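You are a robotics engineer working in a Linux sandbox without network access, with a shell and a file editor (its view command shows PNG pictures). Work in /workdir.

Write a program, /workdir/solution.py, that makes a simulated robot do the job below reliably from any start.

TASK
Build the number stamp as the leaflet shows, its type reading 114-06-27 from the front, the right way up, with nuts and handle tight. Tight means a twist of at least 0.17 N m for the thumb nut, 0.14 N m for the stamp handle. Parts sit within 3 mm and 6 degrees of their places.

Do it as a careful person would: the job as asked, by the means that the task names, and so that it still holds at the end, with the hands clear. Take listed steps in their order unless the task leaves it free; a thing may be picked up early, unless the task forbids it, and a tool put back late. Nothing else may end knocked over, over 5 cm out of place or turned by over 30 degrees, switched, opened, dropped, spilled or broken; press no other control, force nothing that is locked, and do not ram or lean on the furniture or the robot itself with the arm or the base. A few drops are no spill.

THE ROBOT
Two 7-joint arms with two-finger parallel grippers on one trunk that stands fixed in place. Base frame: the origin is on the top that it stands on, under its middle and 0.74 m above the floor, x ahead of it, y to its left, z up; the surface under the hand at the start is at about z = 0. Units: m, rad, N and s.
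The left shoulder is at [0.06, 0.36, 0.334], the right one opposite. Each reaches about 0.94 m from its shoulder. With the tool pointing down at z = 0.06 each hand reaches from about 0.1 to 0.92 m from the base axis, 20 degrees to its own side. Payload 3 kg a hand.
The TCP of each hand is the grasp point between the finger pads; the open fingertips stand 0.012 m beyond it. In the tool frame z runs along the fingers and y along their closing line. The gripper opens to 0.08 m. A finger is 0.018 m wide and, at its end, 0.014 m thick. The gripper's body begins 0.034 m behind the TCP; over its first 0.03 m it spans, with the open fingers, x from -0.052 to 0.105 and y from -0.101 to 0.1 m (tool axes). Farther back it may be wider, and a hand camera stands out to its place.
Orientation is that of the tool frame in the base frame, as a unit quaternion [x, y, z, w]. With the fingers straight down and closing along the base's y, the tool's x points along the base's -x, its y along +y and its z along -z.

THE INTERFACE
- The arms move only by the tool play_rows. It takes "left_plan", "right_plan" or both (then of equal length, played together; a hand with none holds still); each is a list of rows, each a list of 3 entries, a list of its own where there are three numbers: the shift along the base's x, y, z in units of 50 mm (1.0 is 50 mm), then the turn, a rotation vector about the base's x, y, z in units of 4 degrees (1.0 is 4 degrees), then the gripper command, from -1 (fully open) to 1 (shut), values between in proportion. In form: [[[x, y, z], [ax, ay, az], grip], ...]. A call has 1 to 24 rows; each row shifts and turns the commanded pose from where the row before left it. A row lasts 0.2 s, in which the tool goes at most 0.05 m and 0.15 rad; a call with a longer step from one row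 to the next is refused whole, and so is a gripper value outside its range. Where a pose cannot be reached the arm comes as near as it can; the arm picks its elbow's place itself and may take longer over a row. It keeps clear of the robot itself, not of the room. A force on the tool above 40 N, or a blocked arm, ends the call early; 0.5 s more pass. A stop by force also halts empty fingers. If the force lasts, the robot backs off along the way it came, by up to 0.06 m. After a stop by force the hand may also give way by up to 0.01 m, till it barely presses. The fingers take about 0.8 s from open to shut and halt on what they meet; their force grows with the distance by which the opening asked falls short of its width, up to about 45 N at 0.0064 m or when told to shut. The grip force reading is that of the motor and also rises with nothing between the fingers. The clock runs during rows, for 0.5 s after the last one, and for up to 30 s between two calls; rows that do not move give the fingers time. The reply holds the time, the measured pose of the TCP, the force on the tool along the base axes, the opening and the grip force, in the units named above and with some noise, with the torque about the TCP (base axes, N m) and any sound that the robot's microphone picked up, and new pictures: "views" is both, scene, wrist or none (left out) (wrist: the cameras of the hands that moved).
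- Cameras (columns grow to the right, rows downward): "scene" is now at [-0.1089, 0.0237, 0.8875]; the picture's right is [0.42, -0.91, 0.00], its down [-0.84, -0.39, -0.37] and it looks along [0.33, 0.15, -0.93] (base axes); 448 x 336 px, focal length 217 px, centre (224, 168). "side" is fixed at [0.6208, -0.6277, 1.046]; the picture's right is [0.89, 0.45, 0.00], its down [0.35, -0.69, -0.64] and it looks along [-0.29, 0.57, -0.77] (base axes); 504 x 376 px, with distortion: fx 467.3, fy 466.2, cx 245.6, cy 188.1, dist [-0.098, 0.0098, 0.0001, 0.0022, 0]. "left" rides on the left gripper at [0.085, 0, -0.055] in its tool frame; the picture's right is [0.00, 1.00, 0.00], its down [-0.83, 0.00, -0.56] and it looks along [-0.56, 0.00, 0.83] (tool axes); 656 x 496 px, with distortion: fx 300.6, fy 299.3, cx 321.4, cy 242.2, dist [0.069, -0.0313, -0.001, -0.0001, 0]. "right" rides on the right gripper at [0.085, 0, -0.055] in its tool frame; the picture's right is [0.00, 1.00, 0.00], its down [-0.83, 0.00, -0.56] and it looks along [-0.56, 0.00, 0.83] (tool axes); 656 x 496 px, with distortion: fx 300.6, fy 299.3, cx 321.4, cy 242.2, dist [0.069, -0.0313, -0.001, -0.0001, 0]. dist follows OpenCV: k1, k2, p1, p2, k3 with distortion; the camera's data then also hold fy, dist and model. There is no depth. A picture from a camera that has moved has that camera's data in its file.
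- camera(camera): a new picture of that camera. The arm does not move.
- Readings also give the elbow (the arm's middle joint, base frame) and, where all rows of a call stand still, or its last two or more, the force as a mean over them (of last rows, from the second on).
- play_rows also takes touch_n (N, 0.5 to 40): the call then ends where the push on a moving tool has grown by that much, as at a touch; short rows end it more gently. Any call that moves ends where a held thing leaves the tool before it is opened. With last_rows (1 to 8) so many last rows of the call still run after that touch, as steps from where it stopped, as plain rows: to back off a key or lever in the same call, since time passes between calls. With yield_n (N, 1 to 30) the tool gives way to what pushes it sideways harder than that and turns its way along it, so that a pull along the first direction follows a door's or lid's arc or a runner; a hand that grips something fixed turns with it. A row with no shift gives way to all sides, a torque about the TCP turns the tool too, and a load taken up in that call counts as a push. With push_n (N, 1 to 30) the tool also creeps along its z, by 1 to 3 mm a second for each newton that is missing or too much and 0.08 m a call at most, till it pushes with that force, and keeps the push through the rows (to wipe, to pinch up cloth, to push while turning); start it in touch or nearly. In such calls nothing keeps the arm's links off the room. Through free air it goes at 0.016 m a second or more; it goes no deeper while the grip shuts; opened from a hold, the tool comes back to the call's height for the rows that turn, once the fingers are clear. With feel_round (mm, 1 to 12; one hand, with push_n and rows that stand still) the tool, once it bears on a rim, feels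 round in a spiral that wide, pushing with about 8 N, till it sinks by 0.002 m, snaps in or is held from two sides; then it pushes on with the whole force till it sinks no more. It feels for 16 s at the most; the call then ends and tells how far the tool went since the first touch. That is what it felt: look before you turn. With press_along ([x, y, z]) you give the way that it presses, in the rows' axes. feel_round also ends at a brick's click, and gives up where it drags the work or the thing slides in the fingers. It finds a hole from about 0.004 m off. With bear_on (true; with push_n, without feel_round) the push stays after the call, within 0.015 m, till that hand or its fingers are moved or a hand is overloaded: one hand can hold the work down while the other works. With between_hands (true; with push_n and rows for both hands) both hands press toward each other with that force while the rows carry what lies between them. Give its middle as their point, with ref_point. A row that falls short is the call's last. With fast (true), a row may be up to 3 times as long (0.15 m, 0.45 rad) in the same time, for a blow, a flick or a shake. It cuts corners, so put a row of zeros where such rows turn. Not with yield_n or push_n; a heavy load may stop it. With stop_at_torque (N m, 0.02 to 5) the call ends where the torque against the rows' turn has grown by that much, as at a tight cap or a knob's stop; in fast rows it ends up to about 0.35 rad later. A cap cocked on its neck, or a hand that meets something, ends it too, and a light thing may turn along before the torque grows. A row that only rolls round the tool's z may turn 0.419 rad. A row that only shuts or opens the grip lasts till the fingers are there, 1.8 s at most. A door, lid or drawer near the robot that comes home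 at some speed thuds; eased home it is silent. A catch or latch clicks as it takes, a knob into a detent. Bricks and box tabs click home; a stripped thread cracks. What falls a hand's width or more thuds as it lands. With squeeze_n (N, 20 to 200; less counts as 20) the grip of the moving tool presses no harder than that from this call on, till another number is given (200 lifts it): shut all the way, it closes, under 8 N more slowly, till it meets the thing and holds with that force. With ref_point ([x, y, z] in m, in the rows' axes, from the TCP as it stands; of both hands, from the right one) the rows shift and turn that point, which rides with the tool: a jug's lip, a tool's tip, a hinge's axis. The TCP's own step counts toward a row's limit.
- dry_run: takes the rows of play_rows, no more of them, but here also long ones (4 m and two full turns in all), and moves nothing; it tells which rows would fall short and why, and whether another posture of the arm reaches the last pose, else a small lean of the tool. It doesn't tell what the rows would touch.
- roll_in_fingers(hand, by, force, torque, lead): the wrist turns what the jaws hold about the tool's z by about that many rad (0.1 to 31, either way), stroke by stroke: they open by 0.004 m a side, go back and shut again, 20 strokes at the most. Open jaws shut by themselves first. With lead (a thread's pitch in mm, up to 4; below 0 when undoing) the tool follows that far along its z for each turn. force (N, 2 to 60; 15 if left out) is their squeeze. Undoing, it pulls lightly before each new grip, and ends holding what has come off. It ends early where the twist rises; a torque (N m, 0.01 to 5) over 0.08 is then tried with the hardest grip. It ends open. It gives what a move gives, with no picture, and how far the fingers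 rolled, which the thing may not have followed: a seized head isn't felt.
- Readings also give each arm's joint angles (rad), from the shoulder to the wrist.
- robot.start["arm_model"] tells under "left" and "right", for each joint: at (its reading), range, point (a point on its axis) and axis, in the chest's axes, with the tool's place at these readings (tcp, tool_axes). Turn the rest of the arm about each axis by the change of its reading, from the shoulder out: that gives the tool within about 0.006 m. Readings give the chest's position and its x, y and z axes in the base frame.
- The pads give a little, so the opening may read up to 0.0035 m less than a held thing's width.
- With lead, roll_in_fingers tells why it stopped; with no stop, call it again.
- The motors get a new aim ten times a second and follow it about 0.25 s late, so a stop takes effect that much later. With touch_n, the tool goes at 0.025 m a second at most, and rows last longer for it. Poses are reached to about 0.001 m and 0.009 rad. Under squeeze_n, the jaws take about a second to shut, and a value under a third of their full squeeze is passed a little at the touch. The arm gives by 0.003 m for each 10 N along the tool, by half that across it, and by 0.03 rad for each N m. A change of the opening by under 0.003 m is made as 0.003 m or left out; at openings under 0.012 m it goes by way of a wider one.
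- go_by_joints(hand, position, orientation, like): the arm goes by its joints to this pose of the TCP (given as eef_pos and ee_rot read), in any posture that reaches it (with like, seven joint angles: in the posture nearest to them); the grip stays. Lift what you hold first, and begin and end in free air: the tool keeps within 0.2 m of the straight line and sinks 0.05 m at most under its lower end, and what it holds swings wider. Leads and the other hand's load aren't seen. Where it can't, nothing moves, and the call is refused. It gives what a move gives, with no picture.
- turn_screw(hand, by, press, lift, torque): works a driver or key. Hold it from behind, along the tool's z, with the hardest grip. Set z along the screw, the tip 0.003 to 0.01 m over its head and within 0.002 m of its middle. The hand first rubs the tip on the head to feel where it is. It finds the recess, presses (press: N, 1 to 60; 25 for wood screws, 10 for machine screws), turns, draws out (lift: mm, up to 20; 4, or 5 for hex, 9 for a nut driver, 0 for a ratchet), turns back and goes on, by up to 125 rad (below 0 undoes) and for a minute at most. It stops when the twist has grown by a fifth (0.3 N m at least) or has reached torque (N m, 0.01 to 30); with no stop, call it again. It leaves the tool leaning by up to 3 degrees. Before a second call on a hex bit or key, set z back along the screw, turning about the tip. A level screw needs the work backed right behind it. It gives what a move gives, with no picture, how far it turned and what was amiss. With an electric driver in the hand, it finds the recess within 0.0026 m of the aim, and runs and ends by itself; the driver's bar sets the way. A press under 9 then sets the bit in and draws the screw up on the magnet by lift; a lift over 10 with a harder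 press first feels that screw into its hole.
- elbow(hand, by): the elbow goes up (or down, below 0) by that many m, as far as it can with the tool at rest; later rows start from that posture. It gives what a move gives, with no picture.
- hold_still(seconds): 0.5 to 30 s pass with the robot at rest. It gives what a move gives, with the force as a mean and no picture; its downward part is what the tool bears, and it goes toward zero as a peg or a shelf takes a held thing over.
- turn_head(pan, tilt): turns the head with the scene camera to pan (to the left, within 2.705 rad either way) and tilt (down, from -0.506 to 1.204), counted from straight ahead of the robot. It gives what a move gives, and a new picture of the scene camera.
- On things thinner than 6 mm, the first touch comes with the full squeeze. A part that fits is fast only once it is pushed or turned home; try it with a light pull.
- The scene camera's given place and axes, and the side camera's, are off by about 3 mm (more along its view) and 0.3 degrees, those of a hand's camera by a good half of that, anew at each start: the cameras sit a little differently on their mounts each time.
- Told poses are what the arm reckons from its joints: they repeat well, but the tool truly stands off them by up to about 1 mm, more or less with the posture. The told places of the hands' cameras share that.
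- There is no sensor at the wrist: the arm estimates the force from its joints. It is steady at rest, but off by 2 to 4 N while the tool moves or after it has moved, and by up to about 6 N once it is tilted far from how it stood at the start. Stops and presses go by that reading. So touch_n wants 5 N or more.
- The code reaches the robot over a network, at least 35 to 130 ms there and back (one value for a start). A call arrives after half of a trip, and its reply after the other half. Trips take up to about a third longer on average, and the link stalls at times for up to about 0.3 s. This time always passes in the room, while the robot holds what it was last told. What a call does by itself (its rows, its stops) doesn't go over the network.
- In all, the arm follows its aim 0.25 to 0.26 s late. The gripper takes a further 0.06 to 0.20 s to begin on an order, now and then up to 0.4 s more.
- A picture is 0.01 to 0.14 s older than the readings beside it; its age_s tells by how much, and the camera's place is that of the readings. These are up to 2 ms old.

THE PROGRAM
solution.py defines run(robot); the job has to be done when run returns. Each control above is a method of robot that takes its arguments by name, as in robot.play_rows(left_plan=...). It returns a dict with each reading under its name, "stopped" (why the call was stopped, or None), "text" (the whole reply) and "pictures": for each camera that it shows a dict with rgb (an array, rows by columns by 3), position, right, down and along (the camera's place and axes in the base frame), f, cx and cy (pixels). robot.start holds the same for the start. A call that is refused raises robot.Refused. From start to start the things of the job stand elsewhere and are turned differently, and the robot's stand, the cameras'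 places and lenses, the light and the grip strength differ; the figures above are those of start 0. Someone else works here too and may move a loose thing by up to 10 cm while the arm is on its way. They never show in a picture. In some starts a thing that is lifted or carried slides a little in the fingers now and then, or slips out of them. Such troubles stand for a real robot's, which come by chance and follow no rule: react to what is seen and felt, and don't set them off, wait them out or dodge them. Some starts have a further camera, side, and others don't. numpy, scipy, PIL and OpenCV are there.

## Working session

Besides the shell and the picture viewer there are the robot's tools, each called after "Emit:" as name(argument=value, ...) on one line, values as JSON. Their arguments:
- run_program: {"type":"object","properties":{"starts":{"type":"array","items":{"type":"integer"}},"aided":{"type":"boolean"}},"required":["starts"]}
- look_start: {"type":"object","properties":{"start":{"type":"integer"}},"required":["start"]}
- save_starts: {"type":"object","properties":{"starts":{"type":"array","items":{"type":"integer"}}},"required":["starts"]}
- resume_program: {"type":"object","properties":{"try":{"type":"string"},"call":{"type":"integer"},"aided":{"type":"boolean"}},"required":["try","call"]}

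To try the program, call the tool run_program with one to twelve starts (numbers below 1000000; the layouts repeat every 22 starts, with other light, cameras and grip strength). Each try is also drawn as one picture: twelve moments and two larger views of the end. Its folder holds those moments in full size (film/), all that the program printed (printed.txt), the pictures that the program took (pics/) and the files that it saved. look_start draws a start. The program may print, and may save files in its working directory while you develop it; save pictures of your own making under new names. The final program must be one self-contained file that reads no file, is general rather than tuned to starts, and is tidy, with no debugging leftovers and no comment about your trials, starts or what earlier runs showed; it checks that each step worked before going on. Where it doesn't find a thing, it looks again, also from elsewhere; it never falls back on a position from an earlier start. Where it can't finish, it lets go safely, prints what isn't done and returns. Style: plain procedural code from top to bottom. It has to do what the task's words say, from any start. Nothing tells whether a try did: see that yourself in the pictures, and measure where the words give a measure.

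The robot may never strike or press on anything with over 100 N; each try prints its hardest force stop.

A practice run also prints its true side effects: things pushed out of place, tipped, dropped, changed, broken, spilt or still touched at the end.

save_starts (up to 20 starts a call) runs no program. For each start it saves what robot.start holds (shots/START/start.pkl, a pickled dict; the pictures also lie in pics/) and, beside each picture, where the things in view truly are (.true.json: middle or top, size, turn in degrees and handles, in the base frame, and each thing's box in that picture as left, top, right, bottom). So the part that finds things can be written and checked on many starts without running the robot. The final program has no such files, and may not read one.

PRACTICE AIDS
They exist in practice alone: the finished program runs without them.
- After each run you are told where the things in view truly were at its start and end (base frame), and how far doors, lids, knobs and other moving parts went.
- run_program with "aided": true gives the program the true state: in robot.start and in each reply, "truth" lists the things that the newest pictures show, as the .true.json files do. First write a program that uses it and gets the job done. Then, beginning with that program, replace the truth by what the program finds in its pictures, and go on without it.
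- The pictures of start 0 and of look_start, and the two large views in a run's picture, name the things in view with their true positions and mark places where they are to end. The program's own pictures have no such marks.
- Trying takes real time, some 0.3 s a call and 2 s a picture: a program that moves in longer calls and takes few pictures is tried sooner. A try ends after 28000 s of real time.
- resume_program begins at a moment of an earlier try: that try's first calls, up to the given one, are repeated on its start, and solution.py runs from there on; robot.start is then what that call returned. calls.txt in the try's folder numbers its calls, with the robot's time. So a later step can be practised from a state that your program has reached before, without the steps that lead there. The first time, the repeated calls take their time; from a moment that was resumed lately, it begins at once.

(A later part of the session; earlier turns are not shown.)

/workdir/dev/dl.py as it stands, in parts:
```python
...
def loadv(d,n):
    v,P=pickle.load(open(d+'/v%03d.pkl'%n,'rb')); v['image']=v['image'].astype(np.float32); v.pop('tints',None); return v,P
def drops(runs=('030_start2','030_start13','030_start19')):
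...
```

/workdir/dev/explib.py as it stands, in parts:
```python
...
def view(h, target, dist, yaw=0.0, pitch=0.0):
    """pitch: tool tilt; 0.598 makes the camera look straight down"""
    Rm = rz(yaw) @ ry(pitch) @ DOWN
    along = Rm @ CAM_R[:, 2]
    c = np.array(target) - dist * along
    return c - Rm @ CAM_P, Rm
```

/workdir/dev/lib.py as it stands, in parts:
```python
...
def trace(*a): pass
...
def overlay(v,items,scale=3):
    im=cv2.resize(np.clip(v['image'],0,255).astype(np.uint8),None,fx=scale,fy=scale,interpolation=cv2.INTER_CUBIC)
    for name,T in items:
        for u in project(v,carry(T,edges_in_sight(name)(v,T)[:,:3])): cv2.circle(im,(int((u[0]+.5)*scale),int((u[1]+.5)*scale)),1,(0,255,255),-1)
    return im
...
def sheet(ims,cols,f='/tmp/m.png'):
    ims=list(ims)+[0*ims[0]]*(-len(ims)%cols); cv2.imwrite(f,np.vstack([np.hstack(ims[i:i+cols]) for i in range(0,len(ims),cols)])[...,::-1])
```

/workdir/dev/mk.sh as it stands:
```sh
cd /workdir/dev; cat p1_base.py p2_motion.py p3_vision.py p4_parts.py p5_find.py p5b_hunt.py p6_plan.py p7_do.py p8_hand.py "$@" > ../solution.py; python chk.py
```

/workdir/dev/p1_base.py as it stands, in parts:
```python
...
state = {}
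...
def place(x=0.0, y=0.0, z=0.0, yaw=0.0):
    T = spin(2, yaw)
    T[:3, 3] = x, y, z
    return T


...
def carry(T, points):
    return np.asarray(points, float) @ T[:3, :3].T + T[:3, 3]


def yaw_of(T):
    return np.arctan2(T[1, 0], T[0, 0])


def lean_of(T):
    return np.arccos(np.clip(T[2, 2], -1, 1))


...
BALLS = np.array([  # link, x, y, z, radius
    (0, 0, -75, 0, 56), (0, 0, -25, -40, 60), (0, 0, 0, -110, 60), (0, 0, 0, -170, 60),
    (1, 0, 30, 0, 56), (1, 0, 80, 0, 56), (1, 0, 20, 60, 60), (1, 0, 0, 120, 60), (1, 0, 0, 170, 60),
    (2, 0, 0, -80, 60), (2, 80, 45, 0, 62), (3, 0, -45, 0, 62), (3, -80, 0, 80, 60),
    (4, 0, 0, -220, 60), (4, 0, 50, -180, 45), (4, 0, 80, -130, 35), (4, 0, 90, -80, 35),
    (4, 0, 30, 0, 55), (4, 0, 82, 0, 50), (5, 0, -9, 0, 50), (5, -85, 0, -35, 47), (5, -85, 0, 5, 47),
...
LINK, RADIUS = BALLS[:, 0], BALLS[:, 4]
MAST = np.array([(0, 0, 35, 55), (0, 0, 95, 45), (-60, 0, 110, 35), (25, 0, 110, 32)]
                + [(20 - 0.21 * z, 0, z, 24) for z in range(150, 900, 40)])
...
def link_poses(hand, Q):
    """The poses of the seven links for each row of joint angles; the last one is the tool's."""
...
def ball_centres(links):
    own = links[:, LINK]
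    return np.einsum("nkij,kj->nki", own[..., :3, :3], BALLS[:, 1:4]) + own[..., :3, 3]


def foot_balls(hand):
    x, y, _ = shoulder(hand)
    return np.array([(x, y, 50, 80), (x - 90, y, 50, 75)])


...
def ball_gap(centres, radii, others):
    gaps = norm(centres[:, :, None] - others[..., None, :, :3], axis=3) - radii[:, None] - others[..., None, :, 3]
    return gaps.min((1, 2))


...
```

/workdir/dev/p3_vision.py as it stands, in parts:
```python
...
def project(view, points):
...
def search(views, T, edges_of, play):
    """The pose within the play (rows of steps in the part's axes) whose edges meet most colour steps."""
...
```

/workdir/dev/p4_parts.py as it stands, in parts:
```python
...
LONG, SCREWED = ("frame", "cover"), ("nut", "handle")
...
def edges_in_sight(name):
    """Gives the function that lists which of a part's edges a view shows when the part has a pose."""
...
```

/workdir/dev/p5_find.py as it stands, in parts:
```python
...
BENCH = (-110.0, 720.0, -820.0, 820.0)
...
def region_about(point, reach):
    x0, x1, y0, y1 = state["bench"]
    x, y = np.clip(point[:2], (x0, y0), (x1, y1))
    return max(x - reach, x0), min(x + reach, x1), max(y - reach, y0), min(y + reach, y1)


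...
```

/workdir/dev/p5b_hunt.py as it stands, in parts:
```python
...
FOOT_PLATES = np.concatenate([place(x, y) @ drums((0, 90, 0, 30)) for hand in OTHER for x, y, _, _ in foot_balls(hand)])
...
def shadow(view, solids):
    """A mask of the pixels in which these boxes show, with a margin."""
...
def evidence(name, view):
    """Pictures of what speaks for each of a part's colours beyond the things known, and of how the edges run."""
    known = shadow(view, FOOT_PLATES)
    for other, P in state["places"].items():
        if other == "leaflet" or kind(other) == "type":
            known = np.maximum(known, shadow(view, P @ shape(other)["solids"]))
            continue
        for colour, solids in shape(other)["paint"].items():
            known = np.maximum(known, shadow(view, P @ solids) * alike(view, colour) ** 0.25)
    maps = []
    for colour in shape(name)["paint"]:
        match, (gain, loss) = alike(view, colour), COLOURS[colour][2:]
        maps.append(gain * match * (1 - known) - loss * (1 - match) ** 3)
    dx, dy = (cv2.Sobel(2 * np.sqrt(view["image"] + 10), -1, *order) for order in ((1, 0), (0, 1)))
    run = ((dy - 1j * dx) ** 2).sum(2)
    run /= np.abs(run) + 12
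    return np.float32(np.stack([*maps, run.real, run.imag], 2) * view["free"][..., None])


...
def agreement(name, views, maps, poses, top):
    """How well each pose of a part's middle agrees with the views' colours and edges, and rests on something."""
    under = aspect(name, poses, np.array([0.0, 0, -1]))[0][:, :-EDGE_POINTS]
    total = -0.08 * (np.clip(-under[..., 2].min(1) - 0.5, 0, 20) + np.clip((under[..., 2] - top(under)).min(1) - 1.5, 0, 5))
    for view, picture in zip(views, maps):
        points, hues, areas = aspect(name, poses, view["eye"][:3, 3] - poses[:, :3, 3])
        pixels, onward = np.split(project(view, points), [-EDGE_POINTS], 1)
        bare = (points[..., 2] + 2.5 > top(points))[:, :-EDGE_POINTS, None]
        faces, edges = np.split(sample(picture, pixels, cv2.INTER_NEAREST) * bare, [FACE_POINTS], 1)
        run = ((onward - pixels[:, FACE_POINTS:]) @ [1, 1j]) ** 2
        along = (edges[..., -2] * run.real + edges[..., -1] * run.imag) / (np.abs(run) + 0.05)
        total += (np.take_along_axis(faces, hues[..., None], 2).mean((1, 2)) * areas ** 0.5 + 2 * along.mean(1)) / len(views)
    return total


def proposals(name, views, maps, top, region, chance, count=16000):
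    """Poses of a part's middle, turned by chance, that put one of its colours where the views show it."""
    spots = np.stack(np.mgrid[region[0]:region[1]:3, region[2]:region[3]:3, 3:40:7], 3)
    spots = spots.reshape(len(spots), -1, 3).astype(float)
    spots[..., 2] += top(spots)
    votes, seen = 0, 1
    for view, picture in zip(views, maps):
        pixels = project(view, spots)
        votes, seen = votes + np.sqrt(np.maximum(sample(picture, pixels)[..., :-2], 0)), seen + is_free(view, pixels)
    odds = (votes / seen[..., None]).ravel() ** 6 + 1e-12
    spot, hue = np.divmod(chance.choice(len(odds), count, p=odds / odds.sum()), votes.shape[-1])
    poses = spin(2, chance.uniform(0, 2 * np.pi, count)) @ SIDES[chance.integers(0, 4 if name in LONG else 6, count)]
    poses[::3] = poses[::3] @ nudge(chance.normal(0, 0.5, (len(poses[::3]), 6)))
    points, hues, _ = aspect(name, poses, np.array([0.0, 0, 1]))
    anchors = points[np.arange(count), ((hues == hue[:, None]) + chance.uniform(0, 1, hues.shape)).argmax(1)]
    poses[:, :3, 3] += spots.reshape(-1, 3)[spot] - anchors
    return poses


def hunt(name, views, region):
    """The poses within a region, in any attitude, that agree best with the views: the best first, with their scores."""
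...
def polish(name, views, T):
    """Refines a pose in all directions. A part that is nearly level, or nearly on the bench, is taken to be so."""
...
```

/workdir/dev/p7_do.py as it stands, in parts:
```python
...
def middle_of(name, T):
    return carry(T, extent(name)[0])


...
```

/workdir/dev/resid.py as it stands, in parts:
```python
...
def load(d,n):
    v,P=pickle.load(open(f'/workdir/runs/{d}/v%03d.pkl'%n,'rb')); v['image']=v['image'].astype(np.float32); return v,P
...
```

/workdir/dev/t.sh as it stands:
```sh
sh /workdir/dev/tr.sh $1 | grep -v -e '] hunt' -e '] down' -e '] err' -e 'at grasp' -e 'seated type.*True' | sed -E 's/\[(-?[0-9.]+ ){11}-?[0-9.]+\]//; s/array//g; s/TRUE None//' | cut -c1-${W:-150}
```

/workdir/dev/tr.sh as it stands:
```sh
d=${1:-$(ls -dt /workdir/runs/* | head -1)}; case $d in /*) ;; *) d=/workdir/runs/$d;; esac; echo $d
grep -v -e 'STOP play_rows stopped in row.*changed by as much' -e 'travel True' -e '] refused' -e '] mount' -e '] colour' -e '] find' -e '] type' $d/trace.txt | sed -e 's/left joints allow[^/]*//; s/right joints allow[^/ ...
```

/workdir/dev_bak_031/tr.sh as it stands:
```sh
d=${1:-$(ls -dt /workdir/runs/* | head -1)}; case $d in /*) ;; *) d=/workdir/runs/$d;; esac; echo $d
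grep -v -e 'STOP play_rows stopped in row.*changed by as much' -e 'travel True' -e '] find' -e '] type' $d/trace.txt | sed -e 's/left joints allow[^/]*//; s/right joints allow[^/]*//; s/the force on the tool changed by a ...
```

```bash
cd /workdir/dev && cat lib.py | head -60; cat > t56.py <<'EOF'
from lib import *
from dl import loadv
d='/workdir/runs/038_start101'
ims=[]
for n in (132,133,138,139):
    v,P=loadv(d,n); state['places']=P
    items=[(k,T) for k,T in v['held'].items()] or [('cover',P['frame']@place(z=34))]
    ims.append(overlay(v,items,1)[::-1,::-1].copy())
sheet(ims,2)
EOF
python t56.py
```

```text
import glob, pickle, json, os, time, sys
for _f in ['p1_base','p2_motion','p3_vision','p4_parts','p5_find','p5b_hunt','p6_plan','p7_do','p8_hand']:
    if os.path.exists(f'/workdir/dev/{_f}.py'): exec(compile(open(f'/workdir/dev/{_f}.py').read(), _f, 'exec'))
np.set_printoptions(precision=2,suppress=True,linewidth=200)
def trace(*a): pass
def rundir(n): return sorted(glob.glob(f'/workdir/runs/008_start{n}')+glob.glob(f'/workdir/runs/009_start{n}')+glob.glob(f'/workdir/runs/010_start{n}'))[-1]
def pics(n,kind=''): return [pickle.load(open(f,'rb')) for f in sorted(glob.glob(rundir(n)+f'/snap_*{kind}*.pkl'))]
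def mk(p): return make_view(p['hand'],p,p['tool'],p['opening'],p['q'])
def truth(n):
    out={}
    ts=[t for p in pics(n) for t in p['truth'] or []]
    for f in glob.glob(f'/workdir/shots/{n}/pics/*.true.json'): ts+=json.load(open(f))['things']
    for t in ts:
        c=np.array(t['centre'])*1000
        if not any(norm(c-np.array(u['centre'])*1000)<5 for u in out.get(t['name'],[])): out.setdefault(t['name'],[]).append(t)
    return out
state.update(mount={h:np.eye(4) for h in OTHER},places={},held={},missing={},signs={})
def calib(n):
    f=f'/tmp/mount{n}.pkl'
    if not os.path.exists(f):
        P=pics(n)[:11]; pickle.dump({P[i]['hand']:camera_mount([mk(p) for p in P[i:i+3]])[0] for i in (0,6)},open(f,'wb'))
    state['mount']=pickle.load(open(f,'rb'))
def true_pose(t,kind_):
    c=np.array(t['centre'])*1000; T=place(c[0],c[1],t['foot_top_z'][0]*1000,np.radians(t['yaw']))
    return T@place(y=7) if kind_=='frame' else T
def overlay(v,items,scale=3):
    im=cv2.resize(np.clip(v['image'],0,255).astype(np.uint8),None,fx=scale,fy=scale,interpolation=cv2.INTER_CUBIC)
    for name,T in items:
        for u in project(v,carry(T,edges_in_sight(name)(v,T)[:,:3])): cv2.circle(im,(int((u[0]+.5)*scale),int((u[1]+.5)*scale)),1,(0,255,255),-1)
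    return im
def crop(v,items,half=60,scale=3,at=None):
    im=np.pad(overlay(v,items,scale),((900,900),(900,900),(0,0))); u=(np.clip(project(v,items[0][1][:3,3]+[0,0,12] if at is None else at),0,[655,495])*scale).astype(int)+900; h=int(half*scale)
    return im[u[1]-h:u[1]+h,u[0]-h:u[0]+h][::-1,::-1]
def sheet(ims,cols,f='/tmp/m.png'):
    ims=list(ims)+[0*ims[0]]*(-len(ims)%cols); cv2.imwrite(f,np.vstack([np.hstack(ims[i:i+cols]) for i in range(0,len(ims),cols)])[...,::-1])
```

View /tmp/m.png

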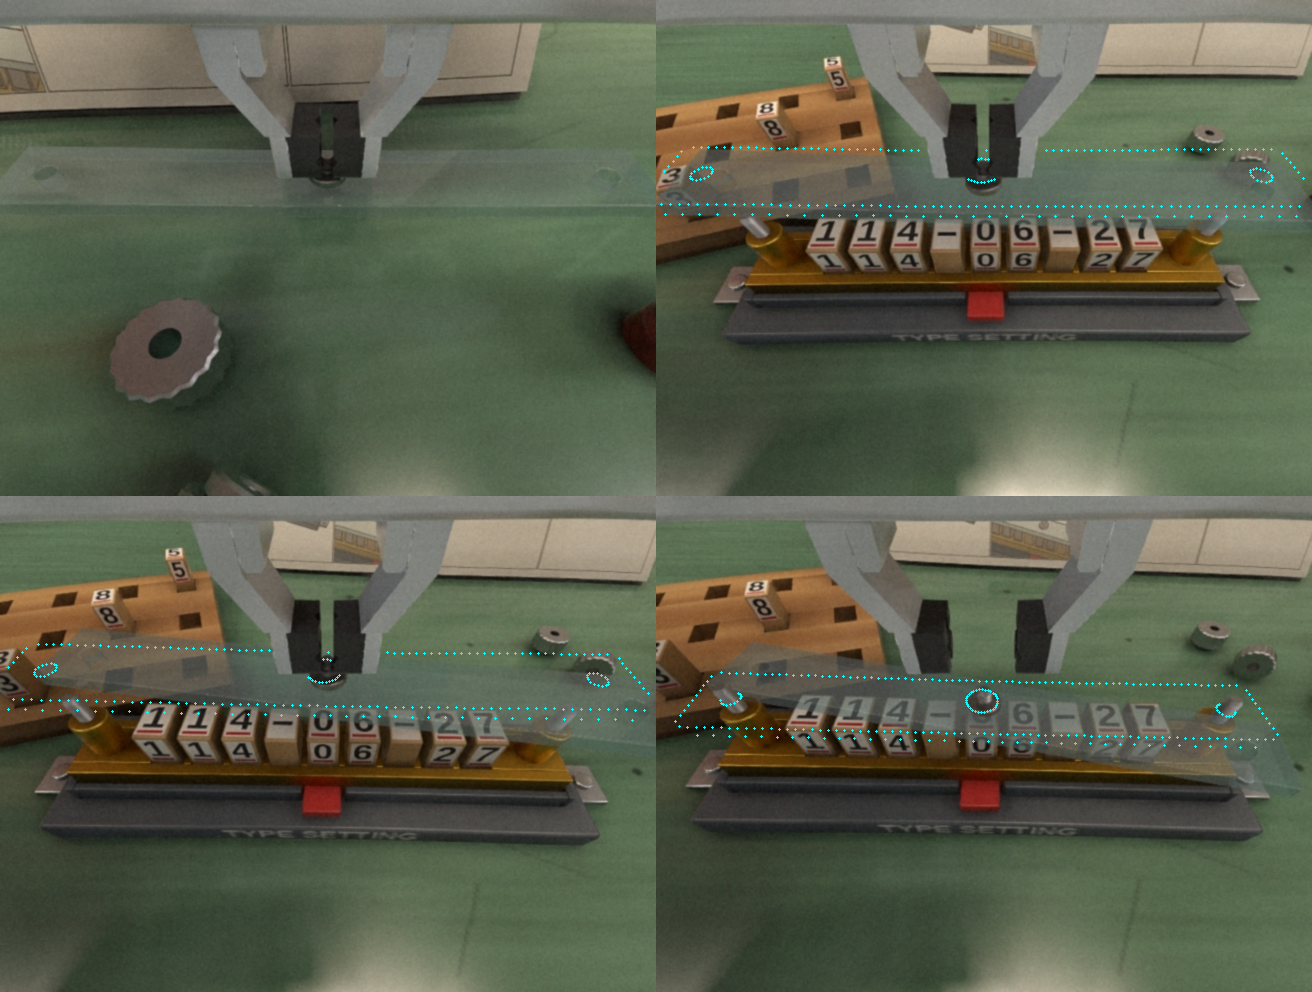

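```bash
cd /workdir/dev && for r in 038_start100 038_start102 038_start104; do sh t.sh $r | grep -v -e '=====.*direct' -e CHECKP -e 'screwed.*True' -e 'torque asked' -e '] contact' -e 'slid?' | cut -c1-130; done; grep -c '=====' /workdir/runs/038*/trace.txt
```

```text
/workdir/runs/038_start100
[73 89] STOP play_rows stopped in row 5 (left hand): it sank and bears again, or is held from two sides; the commanded pose is now
[73 93] felt [245.2 99.6 36.4] F [0.9 0.2 -3.7] M [0.01, 0.09, 0.06] open 31.9 grip 21.0 | / the left tool went since the first to
[76 95] seated frame True [-0.07 0.59 0.24] [-0.08 0.05 -0.04] 0.94
[163 181] STOP play_rows stopped in row 5 (right hand): it sank and bears again, or is held from two sides; the commanded pose is 
[163 188] felt [245.6 134.4 45.1] F [-1.6 1.7 0.] M [-0.08, -0.2, -0.17] open 19.4 grip 21.2 | / the right tool went since the fir
[219 253] seated type 0 False 0 0.92
[234 286] inspect type 0 [60, 61, 62, 63] 0.89 0.67 [246.06 99.87 33.13] 0.0 0 
[242 306] inspect type 0 [64, 65, 66, 67] 0.38 0.68 [238.01 -0.7 19.98] 79.06 0 
[250 328] inspect type 0 [68, 69, 70, 71] 0.36 0.53 [254.92 -0.43 18.93] 66.71 0 
[266 350] ===== type 0 0 relay 0->0 right 2.36  26 36 [246.06 99.87 15.13]
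[323 408] STOP play_rows stopped in row 5 (right hand): it sank and bears again, or is held from two sides; the commanded pose is 
[323 411] felt [244.8 81.4 44.9] F [-1.6 0.9 0.8] M [-0.02, -0.24, -0.09] open 19.4 grip 20.7 | / the right tool went since the fi
[434 534] seated cover True [0.08 0.52 0.28] [-0.18 -0.4 0.32] 0.81
[542 676] checked None [-0.2 0.8 14.] lean 0.1 Fz -1.3 Mz -0.03 op 35.3 g 0.1 | []
[690 872] checked None [0.3 -0.4 15.] lean 0.2 Fz -0.6 Mz 0.04 op 35.0 g 0.1 | []
[837 1073] RESULT None
/workdir/runs/038_start102
[69 88] seated frame True [-0.03 -0.19 0.35] [0.35 0.21 -0.17] 0.93
[134 164] STOP play_rows stopped in row 4 (right hand): the held thing left the tool; the commanded pose is now the measured one
[134 165] LOST type 3 0.0 [287.7 310.8 94.7]
[152 204] inspect type 3 [41, 42, 43, 44] 1.09 0.79 [286.75 313.77 23.47] 14.97 0 
[152 204] ===== type 3 4 relay 15->0 right 1.42  36 36 [287.61 309.2 6.08]
[192 283] inspect type 3 [52, 53, 54, 55] 1.8 0.73 [383.3 120.26 18.] 0.0 0 
[264 373] ===== type 0 0 relay 0->0 left 4.15  36 36 [236.42 438.56 5.]
[274 392] ===== type 0 0 relay 0->0 left 4.45  36 36 [236.42 438.56 5.]
[283 406] ===== type 0 0 relay 0->0 left 4.65  30 30 [236.42 438.56 5.]
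[343 479] STOP play_rows stopped in row 5 (right hand): it sank and bears again, or is held from two sides; the commanded pose is 
[343 487] felt [246. 102.3 45.3] F [2.5 -1.5 1.3] M [0.22, 0.36, 0.02] open 19.6 grip 20.5 | / the right tool went since the first
[371 517] seated type 7 False 9 0.9
[388 558] inspect type 7 [89, 90, 91, 92] 0.96 0.57 [246.14 82.95 33.77] 0.0 0 
[396 577] inspect type 7 [93, 94, 95, 96] 0.34 0.67 [254.96 2.28 16.8] 76.35 0 
[547 744] seated cover True [0.82 -0.36 0.78] [-0. -0.28 0.13] 0.74
[675 910] STOP go_by_joints stopped (left hand): the held thing left the tool; the commanded pose is now the measured one
[675 912] LOST nut 2 0.0 [337.2 9.5 92.6]
[690 946] inspect nut 2 [147, 148, 149, 150] 1.31 0.43 [355.97 0.93 12.] 180.0 0 
[700 967] inspect nut 2 [151, 152, 153, 154] 0.52 0.4 [320.42 -123.69 11.22] 73.81 0 
[708 984] inspect nut 2 [155, 156, 157, 158] 0.72 0.36 [245.14 -45.32 12.59] 140.4 0 
[731 1026] inspect nut 2 [166, 167, 168, 169] 0.75 0.47 [247.27 -42.66 10.86] 53.55 0 
[739 1046] inspect nut 2 [170, 171, 172, 173] 0.83 0.46 [246.52 240.87 9.44] 17.0 0 
[747 1067] inspect nut 2 [174, 175, 176, 177] 1.38 0.77 [356.01 2.05 10.49] 90.0 0 
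[747 1067] ===== nut 2 None relay 90->24 left 2.54  39 39 [355.77 9.54 10.49]
[781 1138] inspect nut 2 [185, 186, 187, 188] 2.13 0.63 [382.92 -5.31 7.5] 0.0 0 
[883 1278] checked None [0.4 0.5 14.2] lean 0.6 Fz -1.4 Mz 0.13 op 35.2 g 0.1 | []
[1038 1482] RESULT None
/workdir/runs/038_start104
[100 148] seated frame True [0.12 0.07 0.39] [-0.22 -0.14 0.19] 0.93
[298 348] STOP play_rows stopped in row 2 (right hand): the force on the tool passed its limit at 40 N (the readings are from afte
[353 402] seated cover True [0.75 -0.28 0.51] [0.01 -0.34 -0.08] 0.82
[675 851] RESULT None
/workdir/runs/038_start100/trace.txt:16
/workdir/runs/038_start101/trace.txt:16
/workdir/runs/038_start102/trace.txt:24
/workdir/runs/038_start103/trace.txt:12
/workdir/runs/038_start104/trace.txt:16
/workdir/runs/038_start105/trace.txt:20
```

```bash
cd /workdir/dev && grep -n -B4 -A5 '40 N' /workdir/runs/038_start104/trace.txt | sed -E 's/  */ /g' | cut -c1-220; sed -n '294,302p' /workdir/runs/038_start104/calls.txt | cut -c1-250; grep -e '] down' -e '] err' -e felt -e 'slid' /workdir/runs/038_start100/trace.txt | sed -E 's/  */ /g; s/\| .*//' | cut -c1-120 | head -40
```

```text
90-[276 325] ===== type 9 2 direct right 1.37 [ 1. -0. -0. 0. -0. -1. 0. 0. -0. 0. -1. 30.] 36 30 [346.34 265.4 5. ]
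91-[284 333] at grasp [ 0.24 -0.07 -0.4 ] [-0.13 -0.19 0.1 ]
92-[297 348] down [195.6 -2.9 44.6] F [-1.2 0.4 2.5] M [-0.09, 0.11, 0.1] open 19.9 grip 39.3 | right joints allow a turn about the tool's z of: [3.316, -4.189]
93-[297 348] err [ 0.06 0.77 -0.77] [-0.28 -0.15 0.05]
94:[298 348] STOP play_rows stopped in row 2 (right hand): the force on the tool passed its limit at 40 N (the readings are from after the stop); the commanded pose is now the measured one
95-[300 350] seated type 9 True 2 0.93
96-[300 350] ===== type 4 7 direct right 2.23 [ 1. -0. -0. 0. -0. -1. 0. 0. -0. 0. -1. 30.] 36 30 [279.18 289.54 5. ]
97-[309 360] at grasp [ 0.6 -0.16 -0.5 ] [ 0.09 -0.07 -0.12]
98-[323 374] STOP play_rows stopped in row 6 (right hand): the force on the tool changed by as much as was asked; the commanded pose now lies on the row's line, as far along as the tool got
99:[323 376] down [195.5 -22.1 44.5] F [ 0. 0.3 -0.4] M [-0.18, 0.07, 0.07] open 19.9 grip 39.0 | right joints allow a turn about the tool's z of: [3.316, -4.189] / stops so far: 1, the hardest at 40 N / stopped in row 6
100-[323 376] err [ 0.02 -0.03 -0.27] [ 0.02 -0.01 0.1 ]
101-[326 378] seated type 4 True 7 0.94
102-[326 378] CHECKPOINT type
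103-[326 378] ===== cover None direct right 0.47 [ 1. -0. -0. 0. -0. -1. 0. 0. -0. 0. -1. 12.5] 46 46 [344.88 -22.96 0. ]
104-[336 387] at grasp [-0.19 0.39 0. ] [-0.16 -0.01 0.04]
105-[350 398] STOP play_rows stopped in row 7 (right hand): the force on the tool changed by as much as was asked; the commanded pose now lies on the row's line, as far along as the tool got
106:[350 400] down [196.6 50.9 63.9] F [0.5 1.1 1.2] M [-0.1, 0.29, 0.04] open 28.9 grip 39.1 | right joints allow a turn about the tool's z of: [3.142, -4.189] / stops so far: 1, the hardest at 40 N / stopped in row 7 (
107-[350 400] err [0.68 0.33 0.42] [-0.08 0.02 -0.06]
108-[353 402] seated cover True [ 0.75 -0.28 0.51] [ 0.01 -0.34 -0.08] 0.82
109-[353 402] CHECKPOINT cover
110-[353 402] ===== nut 1 None direct right 1.17 [-1. 0. 0. 0. 0. 1. 0. 0. -0. 0. -1. 14.5] 39 39 [ 272.36 -118.14 0. ]
111-[357 409] colour nut 1 0.5
112-[362 414] at grasp [ 0.25 -0.12 -0.2 ] [0.11 0. 0. ]
113-[374 422] STOP play_rows stopped in row 9 (right hand): the force on the tool changed by as much as was asked; the commanded pose now lies on the row's line, as far along as the tool got
114:[374 425] down [195.7 150.1 78.2] F [-0.2 1.5 1.1] M [-0.41, 0.12, 0.11] open 21.7 grip 39.8 | right joints allow a turn about the tool's z of: [1.047, -5.76] / stops so far: 1, the hardest at 40 N / stopped in row 9
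115-[374 425] err [0.03 0.21 0.25] [-0.1 0.13 0.04]
116-[374 425] contact [-0.4 0.3 21.5] lean 0.1 Fz 1.1 Mz 0.11 op 21.7 g 39.8 | []
117-[461 540] STOP roll_in_fingers the twist at the wrist rose to the torque asked for
118-[461 552] checked the twist at the wrist rose to the torque asked for [-0.3 0.4 14.4] lean 0.4 Fz -0.3 Mz -0.06 op 35.9 g 0.0 | []
119-[464 554] colour nut 1 0.76
--
122-[467 560] refused right [ 0.33 -0.23 0.52 2.19 -0.1 1.21 -1.38] [ 0. -0.9 0. 1.9 0. 1.7 -0.3] [392. -14. 370.] [ 310. -360. 722.]
123-[472 569] colour nut 2 0.31
124-[477 573] at grasp [0.26 0.08 0.6 ] [-0.23 -0.34 -0.23]
125-[489 583] STOP play_rows stopped in row 7 (left hand): the force on the tool changed by as much as was asked; the commanded pose now lies on the row's line, as far along as the tool got
126:[489 585] down [195.2 -51.6 77.1] F [-0.4 0.7 2.4] M [-0.15, -0.14, -0.05] open 21.7 grip 38.8 | left joints allow a turn about the tool's z of: [4.189, -3.142] / stops so far: 1, the hardest at 40 N / stopped in row
127-[489 585] err [-0.49 0.04 0.16] [ 0.22 -0.15 0.03]
128-[489 585] contact [-0.5 0.1 20.6] lean 0.3 Fz 2.4 Mz -0.05 op 21.7 g 38.8 | []
129-[569 690] STOP roll_in_fingers the twist at the wrist rose to the torque asked for
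130-[569 703] checked the twist at the wrist rose to the torque asked for [-0.3 0.7 14.7] lean 0.1 Fz 0.0 Mz -0.13 op 35.9 g 0.1 | []
131-[572 705] colour nut 2 0.14
--
133-[572 705] CHECKPOINT nuts
134-[572 705] ===== handle None direct left 1.81 [ 0.77 -0.64 -0. 0. -0.64 -0.77 0. 0. -0. 0. -1. 28. ] 46 46 [ 281.08 -382.22 0. ]
135-[575 712] colour handle 0.65
136-[580 717] at grasp [ 0.21 -0.43 0.4 ] [-0.29 -0.14 0.23]
137:[592 730] down [195.2 49.6 93.7] F [-1.6 0.7 3. ] M [0.1, 0.04, -0.1] open 28.1 grip 39.1 | left joints allow a turn about the tool's z of: [1.047, -4.538] / stops so far: 1, the hardest at 40 N
138-[592 730] err [-0.57 0.51 -1.39] [-0.01 0.01 -0.1 ]
139-[592 730] contact [-0.5 0.7 34.2] lean 0.2 Fz 3.0 Mz -0.1 op 28.1 g 39.1 | []
140-[672 838] STOP roll_in_fingers the twist at the wrist rose to the torque asked for
141-[672 849] checked the twist at the wrist rose to the torque asked for [ 0.4 0.2 28.6] lean 0.5 Fz -0.6 Mz 0.05 op 44.5 g 0.0 | []
142-[675 851] colour handle 0.65
294 342.5 s dry_run
295 343.3 s play_rows
296 345.7 s play_rows
297 347.5 s play_rows
298 348.6 s play_rows
299 349.8 s play_rows
300 349.9 s camera
301 352.0 s play_rows
302 353.2 s go_by_joints
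[64 85] down [245.2 98.8 43.1] F [ 1.5 -0.1 -2.9] M [0.09, 0.2, 0.0] open 31.9 grip 21.0 
[64 85] err [-0.11 -0.14 7.13] [-0.05 -0.44 -0.28]
[72 89] down [245.7 98.3 43.4] F [ 1. 0.3 -2.8] M [0.11, 0.0, 0.06] open 31.9 grip 20.8 
[72 89] err [ 0.4 -0.63 7.55] [ 0.19 -0.3 -0.31]
[73 93] felt [245.2 99.6 36.4] F [ 0.9 0.2 -3.7] M [0.01, 0.09, 0.06] open 31.9 grip 21.0 
[73 93] err [-0.1 0.67 0.55]
[96 120] slid? 0.62 0.89 [-2.22 -0.47 0.86] 3.92
[103 127] down [245.1 172. 48.2] F [-1.6 0.2 -0.7] M [0.08, -0.2, 0.04] open 19.4 grip 21.3 
[103 127] err [ 0.09 -0.49 1.8 ] [-0.02 -0.08 -0.07]
[122 146] slid? 0.68 0.92 [-0.92 -0.22 0.33] 1.56
[129 153] down [245.2 154. 45.8] F [ 0.3 -0.1 0.6] M [0.0, -0.02, -0.03] open 19.4 grip 21.1 
[129 153] err [ 0.01 -0.23 0.55] [-0.1 -0.1 0.09]
[154 176] down [245.8 136.3 57.6] F [0.2 0.3 0.2] M [0.02, -0.08, 0.0] open 19.4 grip 20.7 
[154 176] err [ 0.71 -0.08 12.48] [ 0.36 0.14 -0.35]
[162 181] down [245.6 136.2 57. ] F [-0.5 -0.9 -0.7] M [0.26, -0.05, -0.05] open 19.4 grip 20.3 
[162 181] err [ 0.39 -0.04 11.9 ] [ 0.21 -0.08 -0.05]
[163 188] felt [245.6 134.4 45.1] F [-1.6 1.7 0. ] M [-0.08, -0.2, -0.17] open 19.4 grip 21.2 
[163 188] err [ 0.39 -1.84 -0. ]
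[190 221] down [246. 117.7 53.6] F [ 0.5 -1.4 2.4] M [0.15, 0.07, -0.02] open 19.2 grip 21.4 
[190 221] err [ 0.37 -0.38 -0.01] [ 0.21 0.14 -0.03]
[216 251] down [245.3 99.8 44.4] F [1.4 0.1 0.8] M [0.0, 0.16, -0.05] open 19.9 grip 20.5 
[216 251] err [ 0.52 0.01 -0.41] [ 0.21 0.3 -0.11]
[290 382] down [245.4 99.7 45.7] F [-0.6 -1.7 -1.4] M [0.17, -0.16, 0.0] open 19.4 grip 21.1 
[290 382] err [-0.14 0.27 0.44] [ 0.03 0.06 -0.25]
[314 404] down [245.5 83.3 58. ] F [-0.3 -0.2 0.4] M [0.1, -0.2, -0.06] open 19.4 grip 21.1 
[314 404] err [-0.19 0.64 13.81] [-0.07 -0.03 0.16]
[322 408] down [245.5 82.5 57.2] F [-1.3 -1.2 1.2] M [0.16, -0.31, 0.01] open 19.4 grip 20.9 
[322 408] err [ 0.14 -0.05 13.09] [-0.33 0.01 -0.02]
[323 411] felt [244.8 81.4 44.9] F [-1.6 0.9 0.8] M [-0.02, -0.24, -0.09] open 19.4 grip 20.7 
[323 411] err [-0.56 -1.15 0.79]
[349 441] down [245.9 62.1 44.6] F [1.2 1.1 1.2] M [0.09, 0.14, 0.16] open 19.9 grip 21.4 
[349 441] err [ 0.2 0.36 -0.07] [-0.08 -0.26 -0.14]
[373 465] down [246. 44.2 44.5] F [1.4 1.5 0.9] M [-0.1, 0.19, 0.01] open 19.9 grip 21.3 
[373 465] err [0.01 0.18 0.17] [-0.04 -0.02 -0.18]
[401 498] down [245.9 27.5 44.9] F [ 1.1 -0.5 1.2] M [0.06, 0.11, -0.02] open 19.9 grip 20.8 
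[401 498] err [0.01 0.13 0.08] [ 0.05 -0.05 0.09]
[431 532] down [245.3 100. 63.3] F [-0.6 0. -0.1] M [0.14, -0.2, -0.1] open 29.3 grip 21.0 
[431 532] err [0.02 0.65 0.8 ] [-0.18 -0.01 0.44]
[455 556] down [245.2 198.9 76.1] F [-0.5 -0.9 0.4] M [0.09, -0.31, 0.04] open 22.3 grip 21.0 
[455 556] err [-0.13 -0.17 0.68] [-0.22 -0.01 -0.17]
```

```bash
cd /workdir/dev && cat > t57.py <<'EOF'
from lib import *
import re
def parts(hand,Q):
    centres = ball_centres(link_poses(hand, Q))
    outer, inner = LINK >= 4, LINK <= 1
    own = np.concatenate([centres[:, inner], np.broadcast_to(RADIUS[inner, None], (len(centres), inner.sum(), 1))], 2)
    g=norm(centres[0,outer,None]-own[0,:,:3],axis=2)-RADIUS[outer,None]-own[0,:,3]; i,j=np.unravel_index(g.argmin(),g.shape)
    return np.array([ball_gap(centres[:, ~inner], RADIUS[~inner], MAST) - 20,ball_gap(centres[:, outer], RADIUS[outer], own) - 28,ball_gap(centres[:, outer], RADIUS[outer], foot_balls(hand)) - 15])[:,0].round(), BALLS[outer][i,:4].astype(int), j
seen=set()
for f in sorted(glob.glob('/workdir/runs/03*/trace.txt')):
    for l in open(f):
        m=re.search(r'refused (\w+) \[(.*?)\] \[(.*?)\] \[(.*?)\] \[(.*?)\]',l)
        if m:
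            h=m[1]; a,b,p,q=[np.array(m[k].split(),float) for k in (2,3,4,5)]
            if np.abs(a-b).max()<0.5:
                key=(h,b.tobytes())
                if key in seen: continue
                seen.add(key); print(f[14:26],h,'at',parts(h,a)[0],'refused',*parts(h,b),b,q)
EOF
python t57.py | sed -E 's/  */ /g' | cut -c1-190 | tail -40
```

```text
033_start9/t left at [ 73. 45. 203.] refused [112. 54. 189.] [ 5 -85 0 -35] 0 [-0.92 0.37 1.62 2.83 -2. 0.2 -0.92] [234. 50. 132.]
033_start9/t left at [113. 56. 192.] refused [141. 54. 170.] [ 5 0 -9 0] 0 [-0.96 0.53 1.65 2.86 -1.84 0.43 -0.58] [248. 54. 132.]
033_start9/t left at [141. 65. 169.] refused [138. 53. 169.] [ 5 0 -9 0] 0 [-1.07 0.46 1.78 2.87 -1.7 0.44 -0.1 ] [265. 62. 139.]
033_start9/t left at [141. 61. 172.] refused [136. 53. 182.] [ 5 0 -9 0] 0 [-1.2 0.46 1.9 2.88 -1.6 0.47 0.07] [275. 71. 148.]
033_start9/t left at [135. 57. 181.] refused [118. 40. 176.] [ 5 0 -9 0] 0 [-1.09 0.7 1.77 2.91 -1.53 0.74 0.19] [261. 88. 136.]
033_start9/t left at [119. 48. 175.] refused [122. 39. 173.] [ 5 0 -9 0] 0 [-1.42 0.5 2.12 2.96 -1.24 0.57 0.25] [266. 103. 153.]
033_start9/t left at [123. 44. 176.] refused [120. 30. 156.] [ 5 0 -9 0] 0 [-1.32 0.73 2. 2.97 -1.22 0.82 0.43] [254. 121. 155.]
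033_start9/t left at [120. 39. 156.] refused [121. 23. 140.] [ 5 0 -9 0] 0 [-1.36 0.84 2.03 3. -1.09 0.96 0.54] [233. 139. 160.]
033_start9/t left at [119. 30. 140.] refused [116. 17. 129.] [ 5 0 -9 0] 0 [-1.35 0.91 2.02 3.02 -1.04 1.05 0.58] [216. 149. 160.]
033_start9/t left at [116. 20. 131.] refused [ 89. 11. 104.] [ 5 0 -9 0] 0 [-1.13 1.17 1.76 3.01 -1.19 1.33 0.78] [183. 158. 136.]
033_start9/t left at [116. 20. 131.] refused [115. 20. 134.] [ 5 0 -9 0] 0 [-1.29 1.03 2.01 3.01 -1.01 1.19 0.64] [200. 154. 168.]
033_start9/t left at [114. 22. 133.] refused [105. 17. 125.] [ 5 0 -9 0] 0 [-1.21 1.12 1.93 3.01 -1.04 1.3 0.71] [187. 157. 164.]
038_start100 left at [ 36. 95. 280.] refused [ 20. 101. 292.] [ 4 0 0 -220] 8 [ 1.43 0.22 0.02 2.55 -0.01 0.37 -3.22] [112. -90. 89.]
038_start102 left at [363. 19. 137.] refused [352. 8. 108.] [ 5 0 -9 0] 5 [ 0.83 -1.06 -1.33 3.01 -1.14 1.23 0.64] [295. 395. 136.]
038_start102 left at [ 70. 104. 287.] refused [ 47. 114. 314.] [ 4 0 0 -220] 8 [ 1.44 0.31 0.01 2.44 -0.41 0.28 -2.1 ] [ 108. -146. 91.]
038_start102 left at [282. 72. 117.] refused [297. 3. 40.] [ 6 0 75 -60] 3 [-0.77 0.04 -0.02 2.84 -2.67 -0.36 -2.42] [236. 439. 103.]
038_start102 left at [295. 14. 48.] refused [298. 2. 40.] [ 6 0 -75 -60] 3 [-0.95 0.04 0.17 2.84 -2.69 -0.36 0.74] [236. 439. 103.]
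038_start102 left at [293. 41. 87.] refused [275. 2. 33.] [ 6 0 75 -60] 3 [ 0.43 0.16 -0.24 2.85 2.47 -0.41 -0.34] [236. 439. 97.]
038_start102 left at [273. 18. 42.] refused [270. 3. 35.] [ 6 0 -75 -60] 3 [ 0.23 0.15 -0.02 2.86 2.4 -0.43 -3.4 ] [236. 439. 97.]
038_start102 left at [290. 35. 192.] refused [289. 25. 186.] [ 5 0 -9 0] 5 [ 0.43 0.06 -1.59 2.94 -1.14 -0.48 -1.25] [332. 614. 156.]
038_start104 right at [ 71. 52. 204.] refused [22. 6. 33.] [ 6 0 -75 -60] 3 [ 1.22 0.06 0.02 2.89 -2.49 -0.28 -2.39] [ 37. -161. 91.]
038_start104 right at [14. 28. 50.] refused [21. 9. 36.] [ 6 0 75 -60] 3 [ 1.12 0.06 0.12 2.88 -2.51 -0.28 0.78] [ 37. -161. 91.]
038_start105 left at [255. 65. 88.] refused [271. 6. 37.] [ 6 0 75 -60] 3 [-0.31 0.08 0.05 2.83 -2.65 -0.34 -2.42] [258. 336. 96.]
038_start105 left at [296. 22. 50.] refused [304. 8. 39.] [ 6 0 -75 -60] 3 [-0.51 0.08 0.27 2.82 -2.7 -0.33 0.78] [258. 336. 96.]
038_start105 left at [193. 39. 63.] refused [174. 9. 39.] [ 6 0 -75 -60] 3 [ 0.77 0.17 -0.06 2.83 2.43 -0.44 -3.43] [258. 336. 97.]
038_start105 left at [176. 14. 51.] refused [173. 9. 38.] [ 6 0 75 -60] 3 [ 0.79 0.17 -0.08 2.83 2.44 -0.43 -0.3 ] [258. 336. 97.]
038_start105 left at [128. 36. 75.] refused [69. 14. 36.] [ 6 0 75 -60] 3 [ 0.72 0.21 0.44 2.79 2.59 -0.53 -0.01] [190. 252. 97.]
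038_start105 left at [238. 69. 121.] refused [205. 10. 39.] [ 5 -85 0 -35] 5 [ 1.23 0.13 -0.99 2.86 -2.82 -0.4 -0.19] [196. 298. 96.]
038_start105 right at [191. 177. 413.] refused [189. 186. 401.] [ 4 0 0 -220] 8 [ 0.4 1.32 1.27 1.62 -1.16 1.19 -1.13] [195. 298. 96.]
038_start105 left at [210. 12. 54.] refused [179. 0. 17.] [ 6 0 75 -60] 3 [ 0.07 0.12 0.59 2.89 2.73 -0.31 -0.16] [201. 305. 81.]
038_start105 left at [210. 12. 54.] refused [175. 4. 41.] [ 6 0 75 -60] 3 [-0.03 -0.1 0.75 2.92 2.76 -0.48 0.02] [213. 330. 132.]
038_start105 left at [143. 14. 44.] refused [159. 15. 28.] [ 6 82 0 -60] 3 [ 0.01 0.07 0.77 2.87 2.62 -0.16 -2.74] [241. 246. 79.]
038_start105 left at [150. 11. 32.] refused [163. 8. 29.] [ 6 82 0 -60] 3 [-0.07 0.09 0.82 2.89 2.6 -0.23 -2.91] [224. 277. 79.]
038_start105 left at [210. 50. 112.] refused [176. 0. 17.] [ 6 82 0 -60] 3 [-0.01 0.13 0.68 2.89 2.7 -0.32 -3.25] [201. 305. 81.]
038_start105 left at [307. 30. 172.] refused [310. 11. 162.] [ 5 0 -9 0] 5 [ 1.07 -1.25 -1.18 3.02 -1.06 1.36 -2.21] [300. 315. 183.]
038_start105 left at [209. 3. 57.] refused [174. 0. 16.] [ 6 0 75 -60] 3 [ 0.08 0.14 0.6 2.88 2.7 -0.34 -0.12] [201. 305. 81.]
038_start105 left at [202. 8. 41.] refused [178. 2. 17.] [ 6 0 -75 -60] 3 [ 0.19 0.14 0.47 2.87 2.74 -0.33 -3.32] [201. 305. 81.]
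038_start105 left at [407. 76. 276.] refused [309. 12. 163.] [ 5 0 -9 0] 5 [ 1.07 -1.25 -1.17 3.02 -1.05 1.36 -2.21] [300. 314. 183.]
038_start105 left at [193. 26. 65.] refused [150. 10. 19.] [ 6 0 75 -60] 3 [ 0.34 0.23 0.43 2.82 2.65 -0.43 0.02] [202. 303. 81.]
038_start105 left at [204. 39. 74.] refused [149. 4. 17.] [ 6 82 0 -60] 3 [ 0.16 0.25 0.63 2.84 2.55 -0.45 -3. ] [202. 303. 81.]
```

```bash
cd /workdir/dev && cat t55.py; ls /workdir/runs; grep -h -e 'inspect cover' /workdir/runs/03[0-7]*/trace.txt | cut -c1-150 | head -20; ls /tmp/*.pkl | head -30
```

```text
from dl import *
import re
k=sys.argv[1]; part=int(sys.argv[2]); C=[]
for d in sorted(glob.glob('/workdir/runs/03[3-9]*')):
    for l in open(d+'/trace.txt'):
        m=re.search(r'inspect ('+k+r'[ 0-9]*) (\[[^\]]*\]) \S+ \S+ \[([^\]]*)\]',l)
        if m and len(eval(m.group(2)))>2: C.append((d,m.group(1).strip(),eval(m.group(2)),np.array(m.group(3).split(),float)))
if k=='nut':
    for e in pickle.load(open('/tmp/drops.pkl','rb')):
        if kind(e['name'])==k: C.append((e['d'],e['name'],e['ns'],e['c']))
for d,name,ns,p in C[part::2]:
    vs=[loadv(d,n)[0] for n in ns]; state['places']=loadv(d,ns[0])[1]; state['bench']=BENCH
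    t=min([t for v in vs for t in v['truth'] if k in t['name']],key=lambda t:norm(np.array(t['centre'])*1000-p),default=None)
    if not t: continue
    c=np.array(t['centre'])*1000
    sc,T=hunt(name,vs,region_about(p,27))[0]; l0=np.degrees(lean_of(T)); T,met=polish(name,vs,T); print(d[-10:],ns[0],'score %.2f met %.2f'%(sc,met),(middle_of(name,T)-c).round(1),'lean %.0f %.0f'%(l0,np.degrees(lean_of(T))),t['tilt'],flush=True)
003_start3
004_start8
005_start3
006_start20
007_start10
008_start0
008_start3
009_start1
009_start10
009_start11
009_start2
009_start4
009_start5
009_start6
009_start7
009_start8
009_start9
010_start12
010_start13
010_start14
010_start15
010_start16
010_start17
010_start18
010_start19
010_start20
010_start21
011_start10
012_start10
013_start10
014_start10
015_start10
016_start10
017_start10
018_start2
019_start2
020_start13
020_start15
020_start2
020_start3
021_start3
022_start3
023_start3
024_start2
024_start3
025_start2
026_start0
026_start5
026_start8
027_start5
028_start23
028_start26
028_start28
028_start29
029_start1
030_start13
030_start19
030_start2
031_start1
031_start11
031_start4
031_start6
031_start7
031_start9
032_start4
032_start7
032_start9
033_start7
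033_start9
034_start9
035_start9
036_start9
037_start9
038_start100
038_start101
038_start102
038_start103
038_start104
038_start105
[357 897] inspect cover [125, 126, 127, 128] 1.92 0.85 [ 347.33 -127.73    7.  ] 0.0 0 TRUE (array([ 348., -127.,    8.]), 0)
[337 533] inspect cover [96, 97, 98, 99] 1.84 0.71 [ 169.82 -154.46    7.  ] 0.0 0 TRUE (array([ 170., -154.,    8.]), 0)
/tmp/T4.pkl
/tmp/drops.pkl
/tmp/fallen.pkl
/tmp/labels.pkl
/tmp/mount0.pkl
/tmp/mount1.pkl
/tmp/mount10.pkl
/tmp/mount11.pkl
/tmp/mount12.pkl
/tmp/mount13.pkl
/tmp/mount14.pkl
/tmp/mount15.pkl
/tmp/mount16.pkl
/tmp/mount17.pkl
/tmp/mount18.pkl
/tmp/mount19.pkl
/tmp/mount2.pkl
/tmp/mount20.pkl
/tmp/mount21.pkl
/tmp/mount3.pkl
/tmp/mount4.pkl
/tmp/mount5.pkl
/tmp/mount6.pkl
/tmp/mount7.pkl
/tmp/mount8.pkl
/tmp/mount9.pkl
/tmp/places0.pkl
/tmp/places1.pkl
/tmp/places10.pkl
/tmp/places11.pkl
```

```bash
cd /workdir/dev && python - <<'EOF'
s=open('p5b_hunt.py').read()
s=s.replace('SIDES[chance.integers(0, 4 if name in LONG else 6, count)]','SIDES[chance.integers(0, {"cover": 1, "frame": 4}.get(name, 6), count)]')
open('p5b_hunt.py','w').write(s)
EOF
cat > t58.py <<'EOF'
from dl import *
import re
part=int(sys.argv[1]); C=[]
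for d in sorted(glob.glob('/workdir/runs/03[1-9]*')+glob.glob('/workdir/runs/04*')):
    for l in open(d+'/trace.txt'):
        m=re.search(r'inspect cover (\[[^\]]*\]) \S+ \S+ \[([^\]]*)\]',l)
        if m and len(eval(m.group(1)))>2: C.append((d,eval(m.group(1)),np.array(m.group(2).split(),float)))
C=C[:2]+C[2:12:2]+C[-2:]
for e in pickle.load(open('/tmp/drops.pkl','rb')):
    if e['name']=='cover': C.append((e['d'],e['ns'],e['c']))
for d,ns,p in C[part::2]:
    vs=[loadv(d,n)[0] for n in ns]; state['places']=loadv(d,ns[0])[1]; state['bench']=BENCH
    sc,T=hunt('cover',vs,region_about(p,129))[0]; l0=np.degrees(lean_of(T)); T0=T; T,met=polish('cover',vs,T); print(d[-10:],ns[0],'score %.2f met %.2f'%(sc,met),middle_of('cover',T0).round(1),middle_of('cover',T).round(1),'lean %.0f %.0f'%(l0,np.degrees(lean_of(T))),'yaw %.1f'%np.degrees(yaw_of(T)),p,flush=True)
EOF
export OMP_NUM_THREADS=1; (python t58.py 0 > /tmp/a0 & python t58.py 1 > /tmp/a1; wait); cat /tmp/a0 /tmp/a1
```

```text
033_start7 125 score 1.91 met 0.85 [ 347.3 -128.3    7.4] [ 347.3 -127.7    7. ] lean 1 0 yaw 64.9 [ 347.33 -127.73    7.  ]
8_start101 143 score 0.78 met 0.73 [ 241.5 -122.5   55.9] [ 245.3 -100.2   59.4] lean 10 0 yaw 78.9 [ 219.52 -102.33   24.51]
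8_start101 179 score 0.74 met 0.63 [ 240.7 -103.7   45.6] [246.6 -99.9  44.7] lean 19 10 yaw 90.1 [222.77 -95.12  17.2 ]
8_start101 215 score 0.72 met 0.49 [223.7 -91.2  44.7] [231.3 -99.   40.9] lean 63 63 yaw -90.1 [246.35 -99.35  24.76]
8_start103 159 score 1.90 met 0.66 [369.7 -96.6   7.5] [369.8 -96.7   7. ] lean 3 0 yaw 91.3 [369.9  -96.38  -2.  ]
033_start9 96 score 1.83 met 0.70 [ 169.6 -154.8    7.5] [ 169.8 -154.5    7. ] lean 1 0 yaw -83.8 [ 169.82 -154.46    7.  ]
8_start101 161 score 0.88 met 0.75 [ 244.7 -101.9   57. ] [ 245.2 -100.2   59.3] lean 5 0 yaw 78.9 [227.08 -96.62  14.99]
8_start101 197 score 0.76 met 0.57 [ 240.8 -102.5   45.6] [ 242. -103.   40.] lean 30 23 yaw 90.2 [ 247.75 -111.29   38.88]
8_start103 152 score 1.85 met 0.60 [369.7 -96.4   8.2] [369.7 -95.8   7. ] lean 3 0 yaw 91.3 [369.76 -95.5   -2.  ]
```

```bash
cd /workdir/dev && cp p5b_hunt.py /tmp/p5b_old.py && python - <<'EOF'
s=open('p5b_hunt.py').read()
s=s.replace('''    known = shadow(view, FOOT_PLATES)
    for other, P in state["places"].items():
        if other == "leaflet"''','''    known, fresh = shadow(view, FOOT_PLATES), view["free"].copy()
    for other, P in state["places"].items():
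        edges = edges_in_sight(other)(view, P)
        ends = project(view, carry(P, edges[:, None, :3] + [[-2], [2]] * edges[:, None, 3:]))
        cv2.polylines(fresh, np.int32(np.rint(ends)), False, 0, 3 + 0 * (name in LONG))
        if other == "leaflet"''')
s=s.replace('''    run /= np.abs(run) + 12
''','''    run *= (fresh | (name not in LONG)) / (np.abs(run) + 12)
''')
s=s.replace('''np.clip((under[..., 2] - top(under)).min(1) - 1.5, 0, 5))
''','''np.clip((under[..., 2] - top(under)).min(1) - 1.5, 0, 5))
    total -= 0.15 * np.clip(top(under) - under[..., 2] - 3, 0, 8).mean(1) * (name == "cover")
''')
open('p5b_hunt.py','w').write(s)
EOF
export OMP_NUM_THREADS=1; (python t58.py 0 > /tmp/a0 & python t58.py 1 > /tmp/a1; wait); cat /tmp/a0 /tmp/a1
```

```text
033_start7 125 score 1.92 met 0.85 [ 347.6 -128.1    8.3] [ 347.3 -127.7    7. ] lean 1 0 yaw 64.9 [ 347.33 -127.73    7.  ]
8_start101 143 score 0.34 met 0.39 [216.7 -93.5  38.7] [216.6 -81.   37.2] lean 81 117 yaw 91.9 [ 219.52 -102.33   24.51]
8_start101 179 score 0.48 met 0.53 [ 202.2 -109.3   17.8] [212.6 -93.2  14.3] lean 70 105 yaw 90.0 [222.77 -95.12  17.2 ]
8_start101 215 score 0.46 met 0.30 [202.4 -87.8  17.9] [203.6 -97.4  19.1] lean 67 69 yaw 89.1 [246.35 -99.35  24.76]
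8_start103 159 score 1.96 met 0.67 [369.5 -96.5   7.2] [369.8 -96.7   7. ] lean 1 0 yaw -88.7 [369.9  -96.38  -2.  ]
033_start9 96 score 1.80 met 0.70 [ 169.7 -154.7    7.5] [ 169.8 -154.5    7. ] lean 1 0 yaw 96.2 [ 169.82 -154.46    7.  ]
8_start101 161 score 0.42 met 0.74 [ 241.  -119.8   59.3] [ 245.2 -100.2   59.3] lean 1 0 yaw 78.9 [227.08 -96.62  14.99]
8_start101 197 score 0.46 met 0.61 [245.4 -99.5  58. ] [ 245.1 -100.2   59.8] lean 2 0 yaw -100.9 [ 247.75 -111.29   38.88]
8_start103 152 score 1.88 met 0.59 [369.8 -96.    8.1] [369.7 -95.8   7. ] lean 2 0 yaw -88.7 [369.76 -95.5   -2.  ]
```

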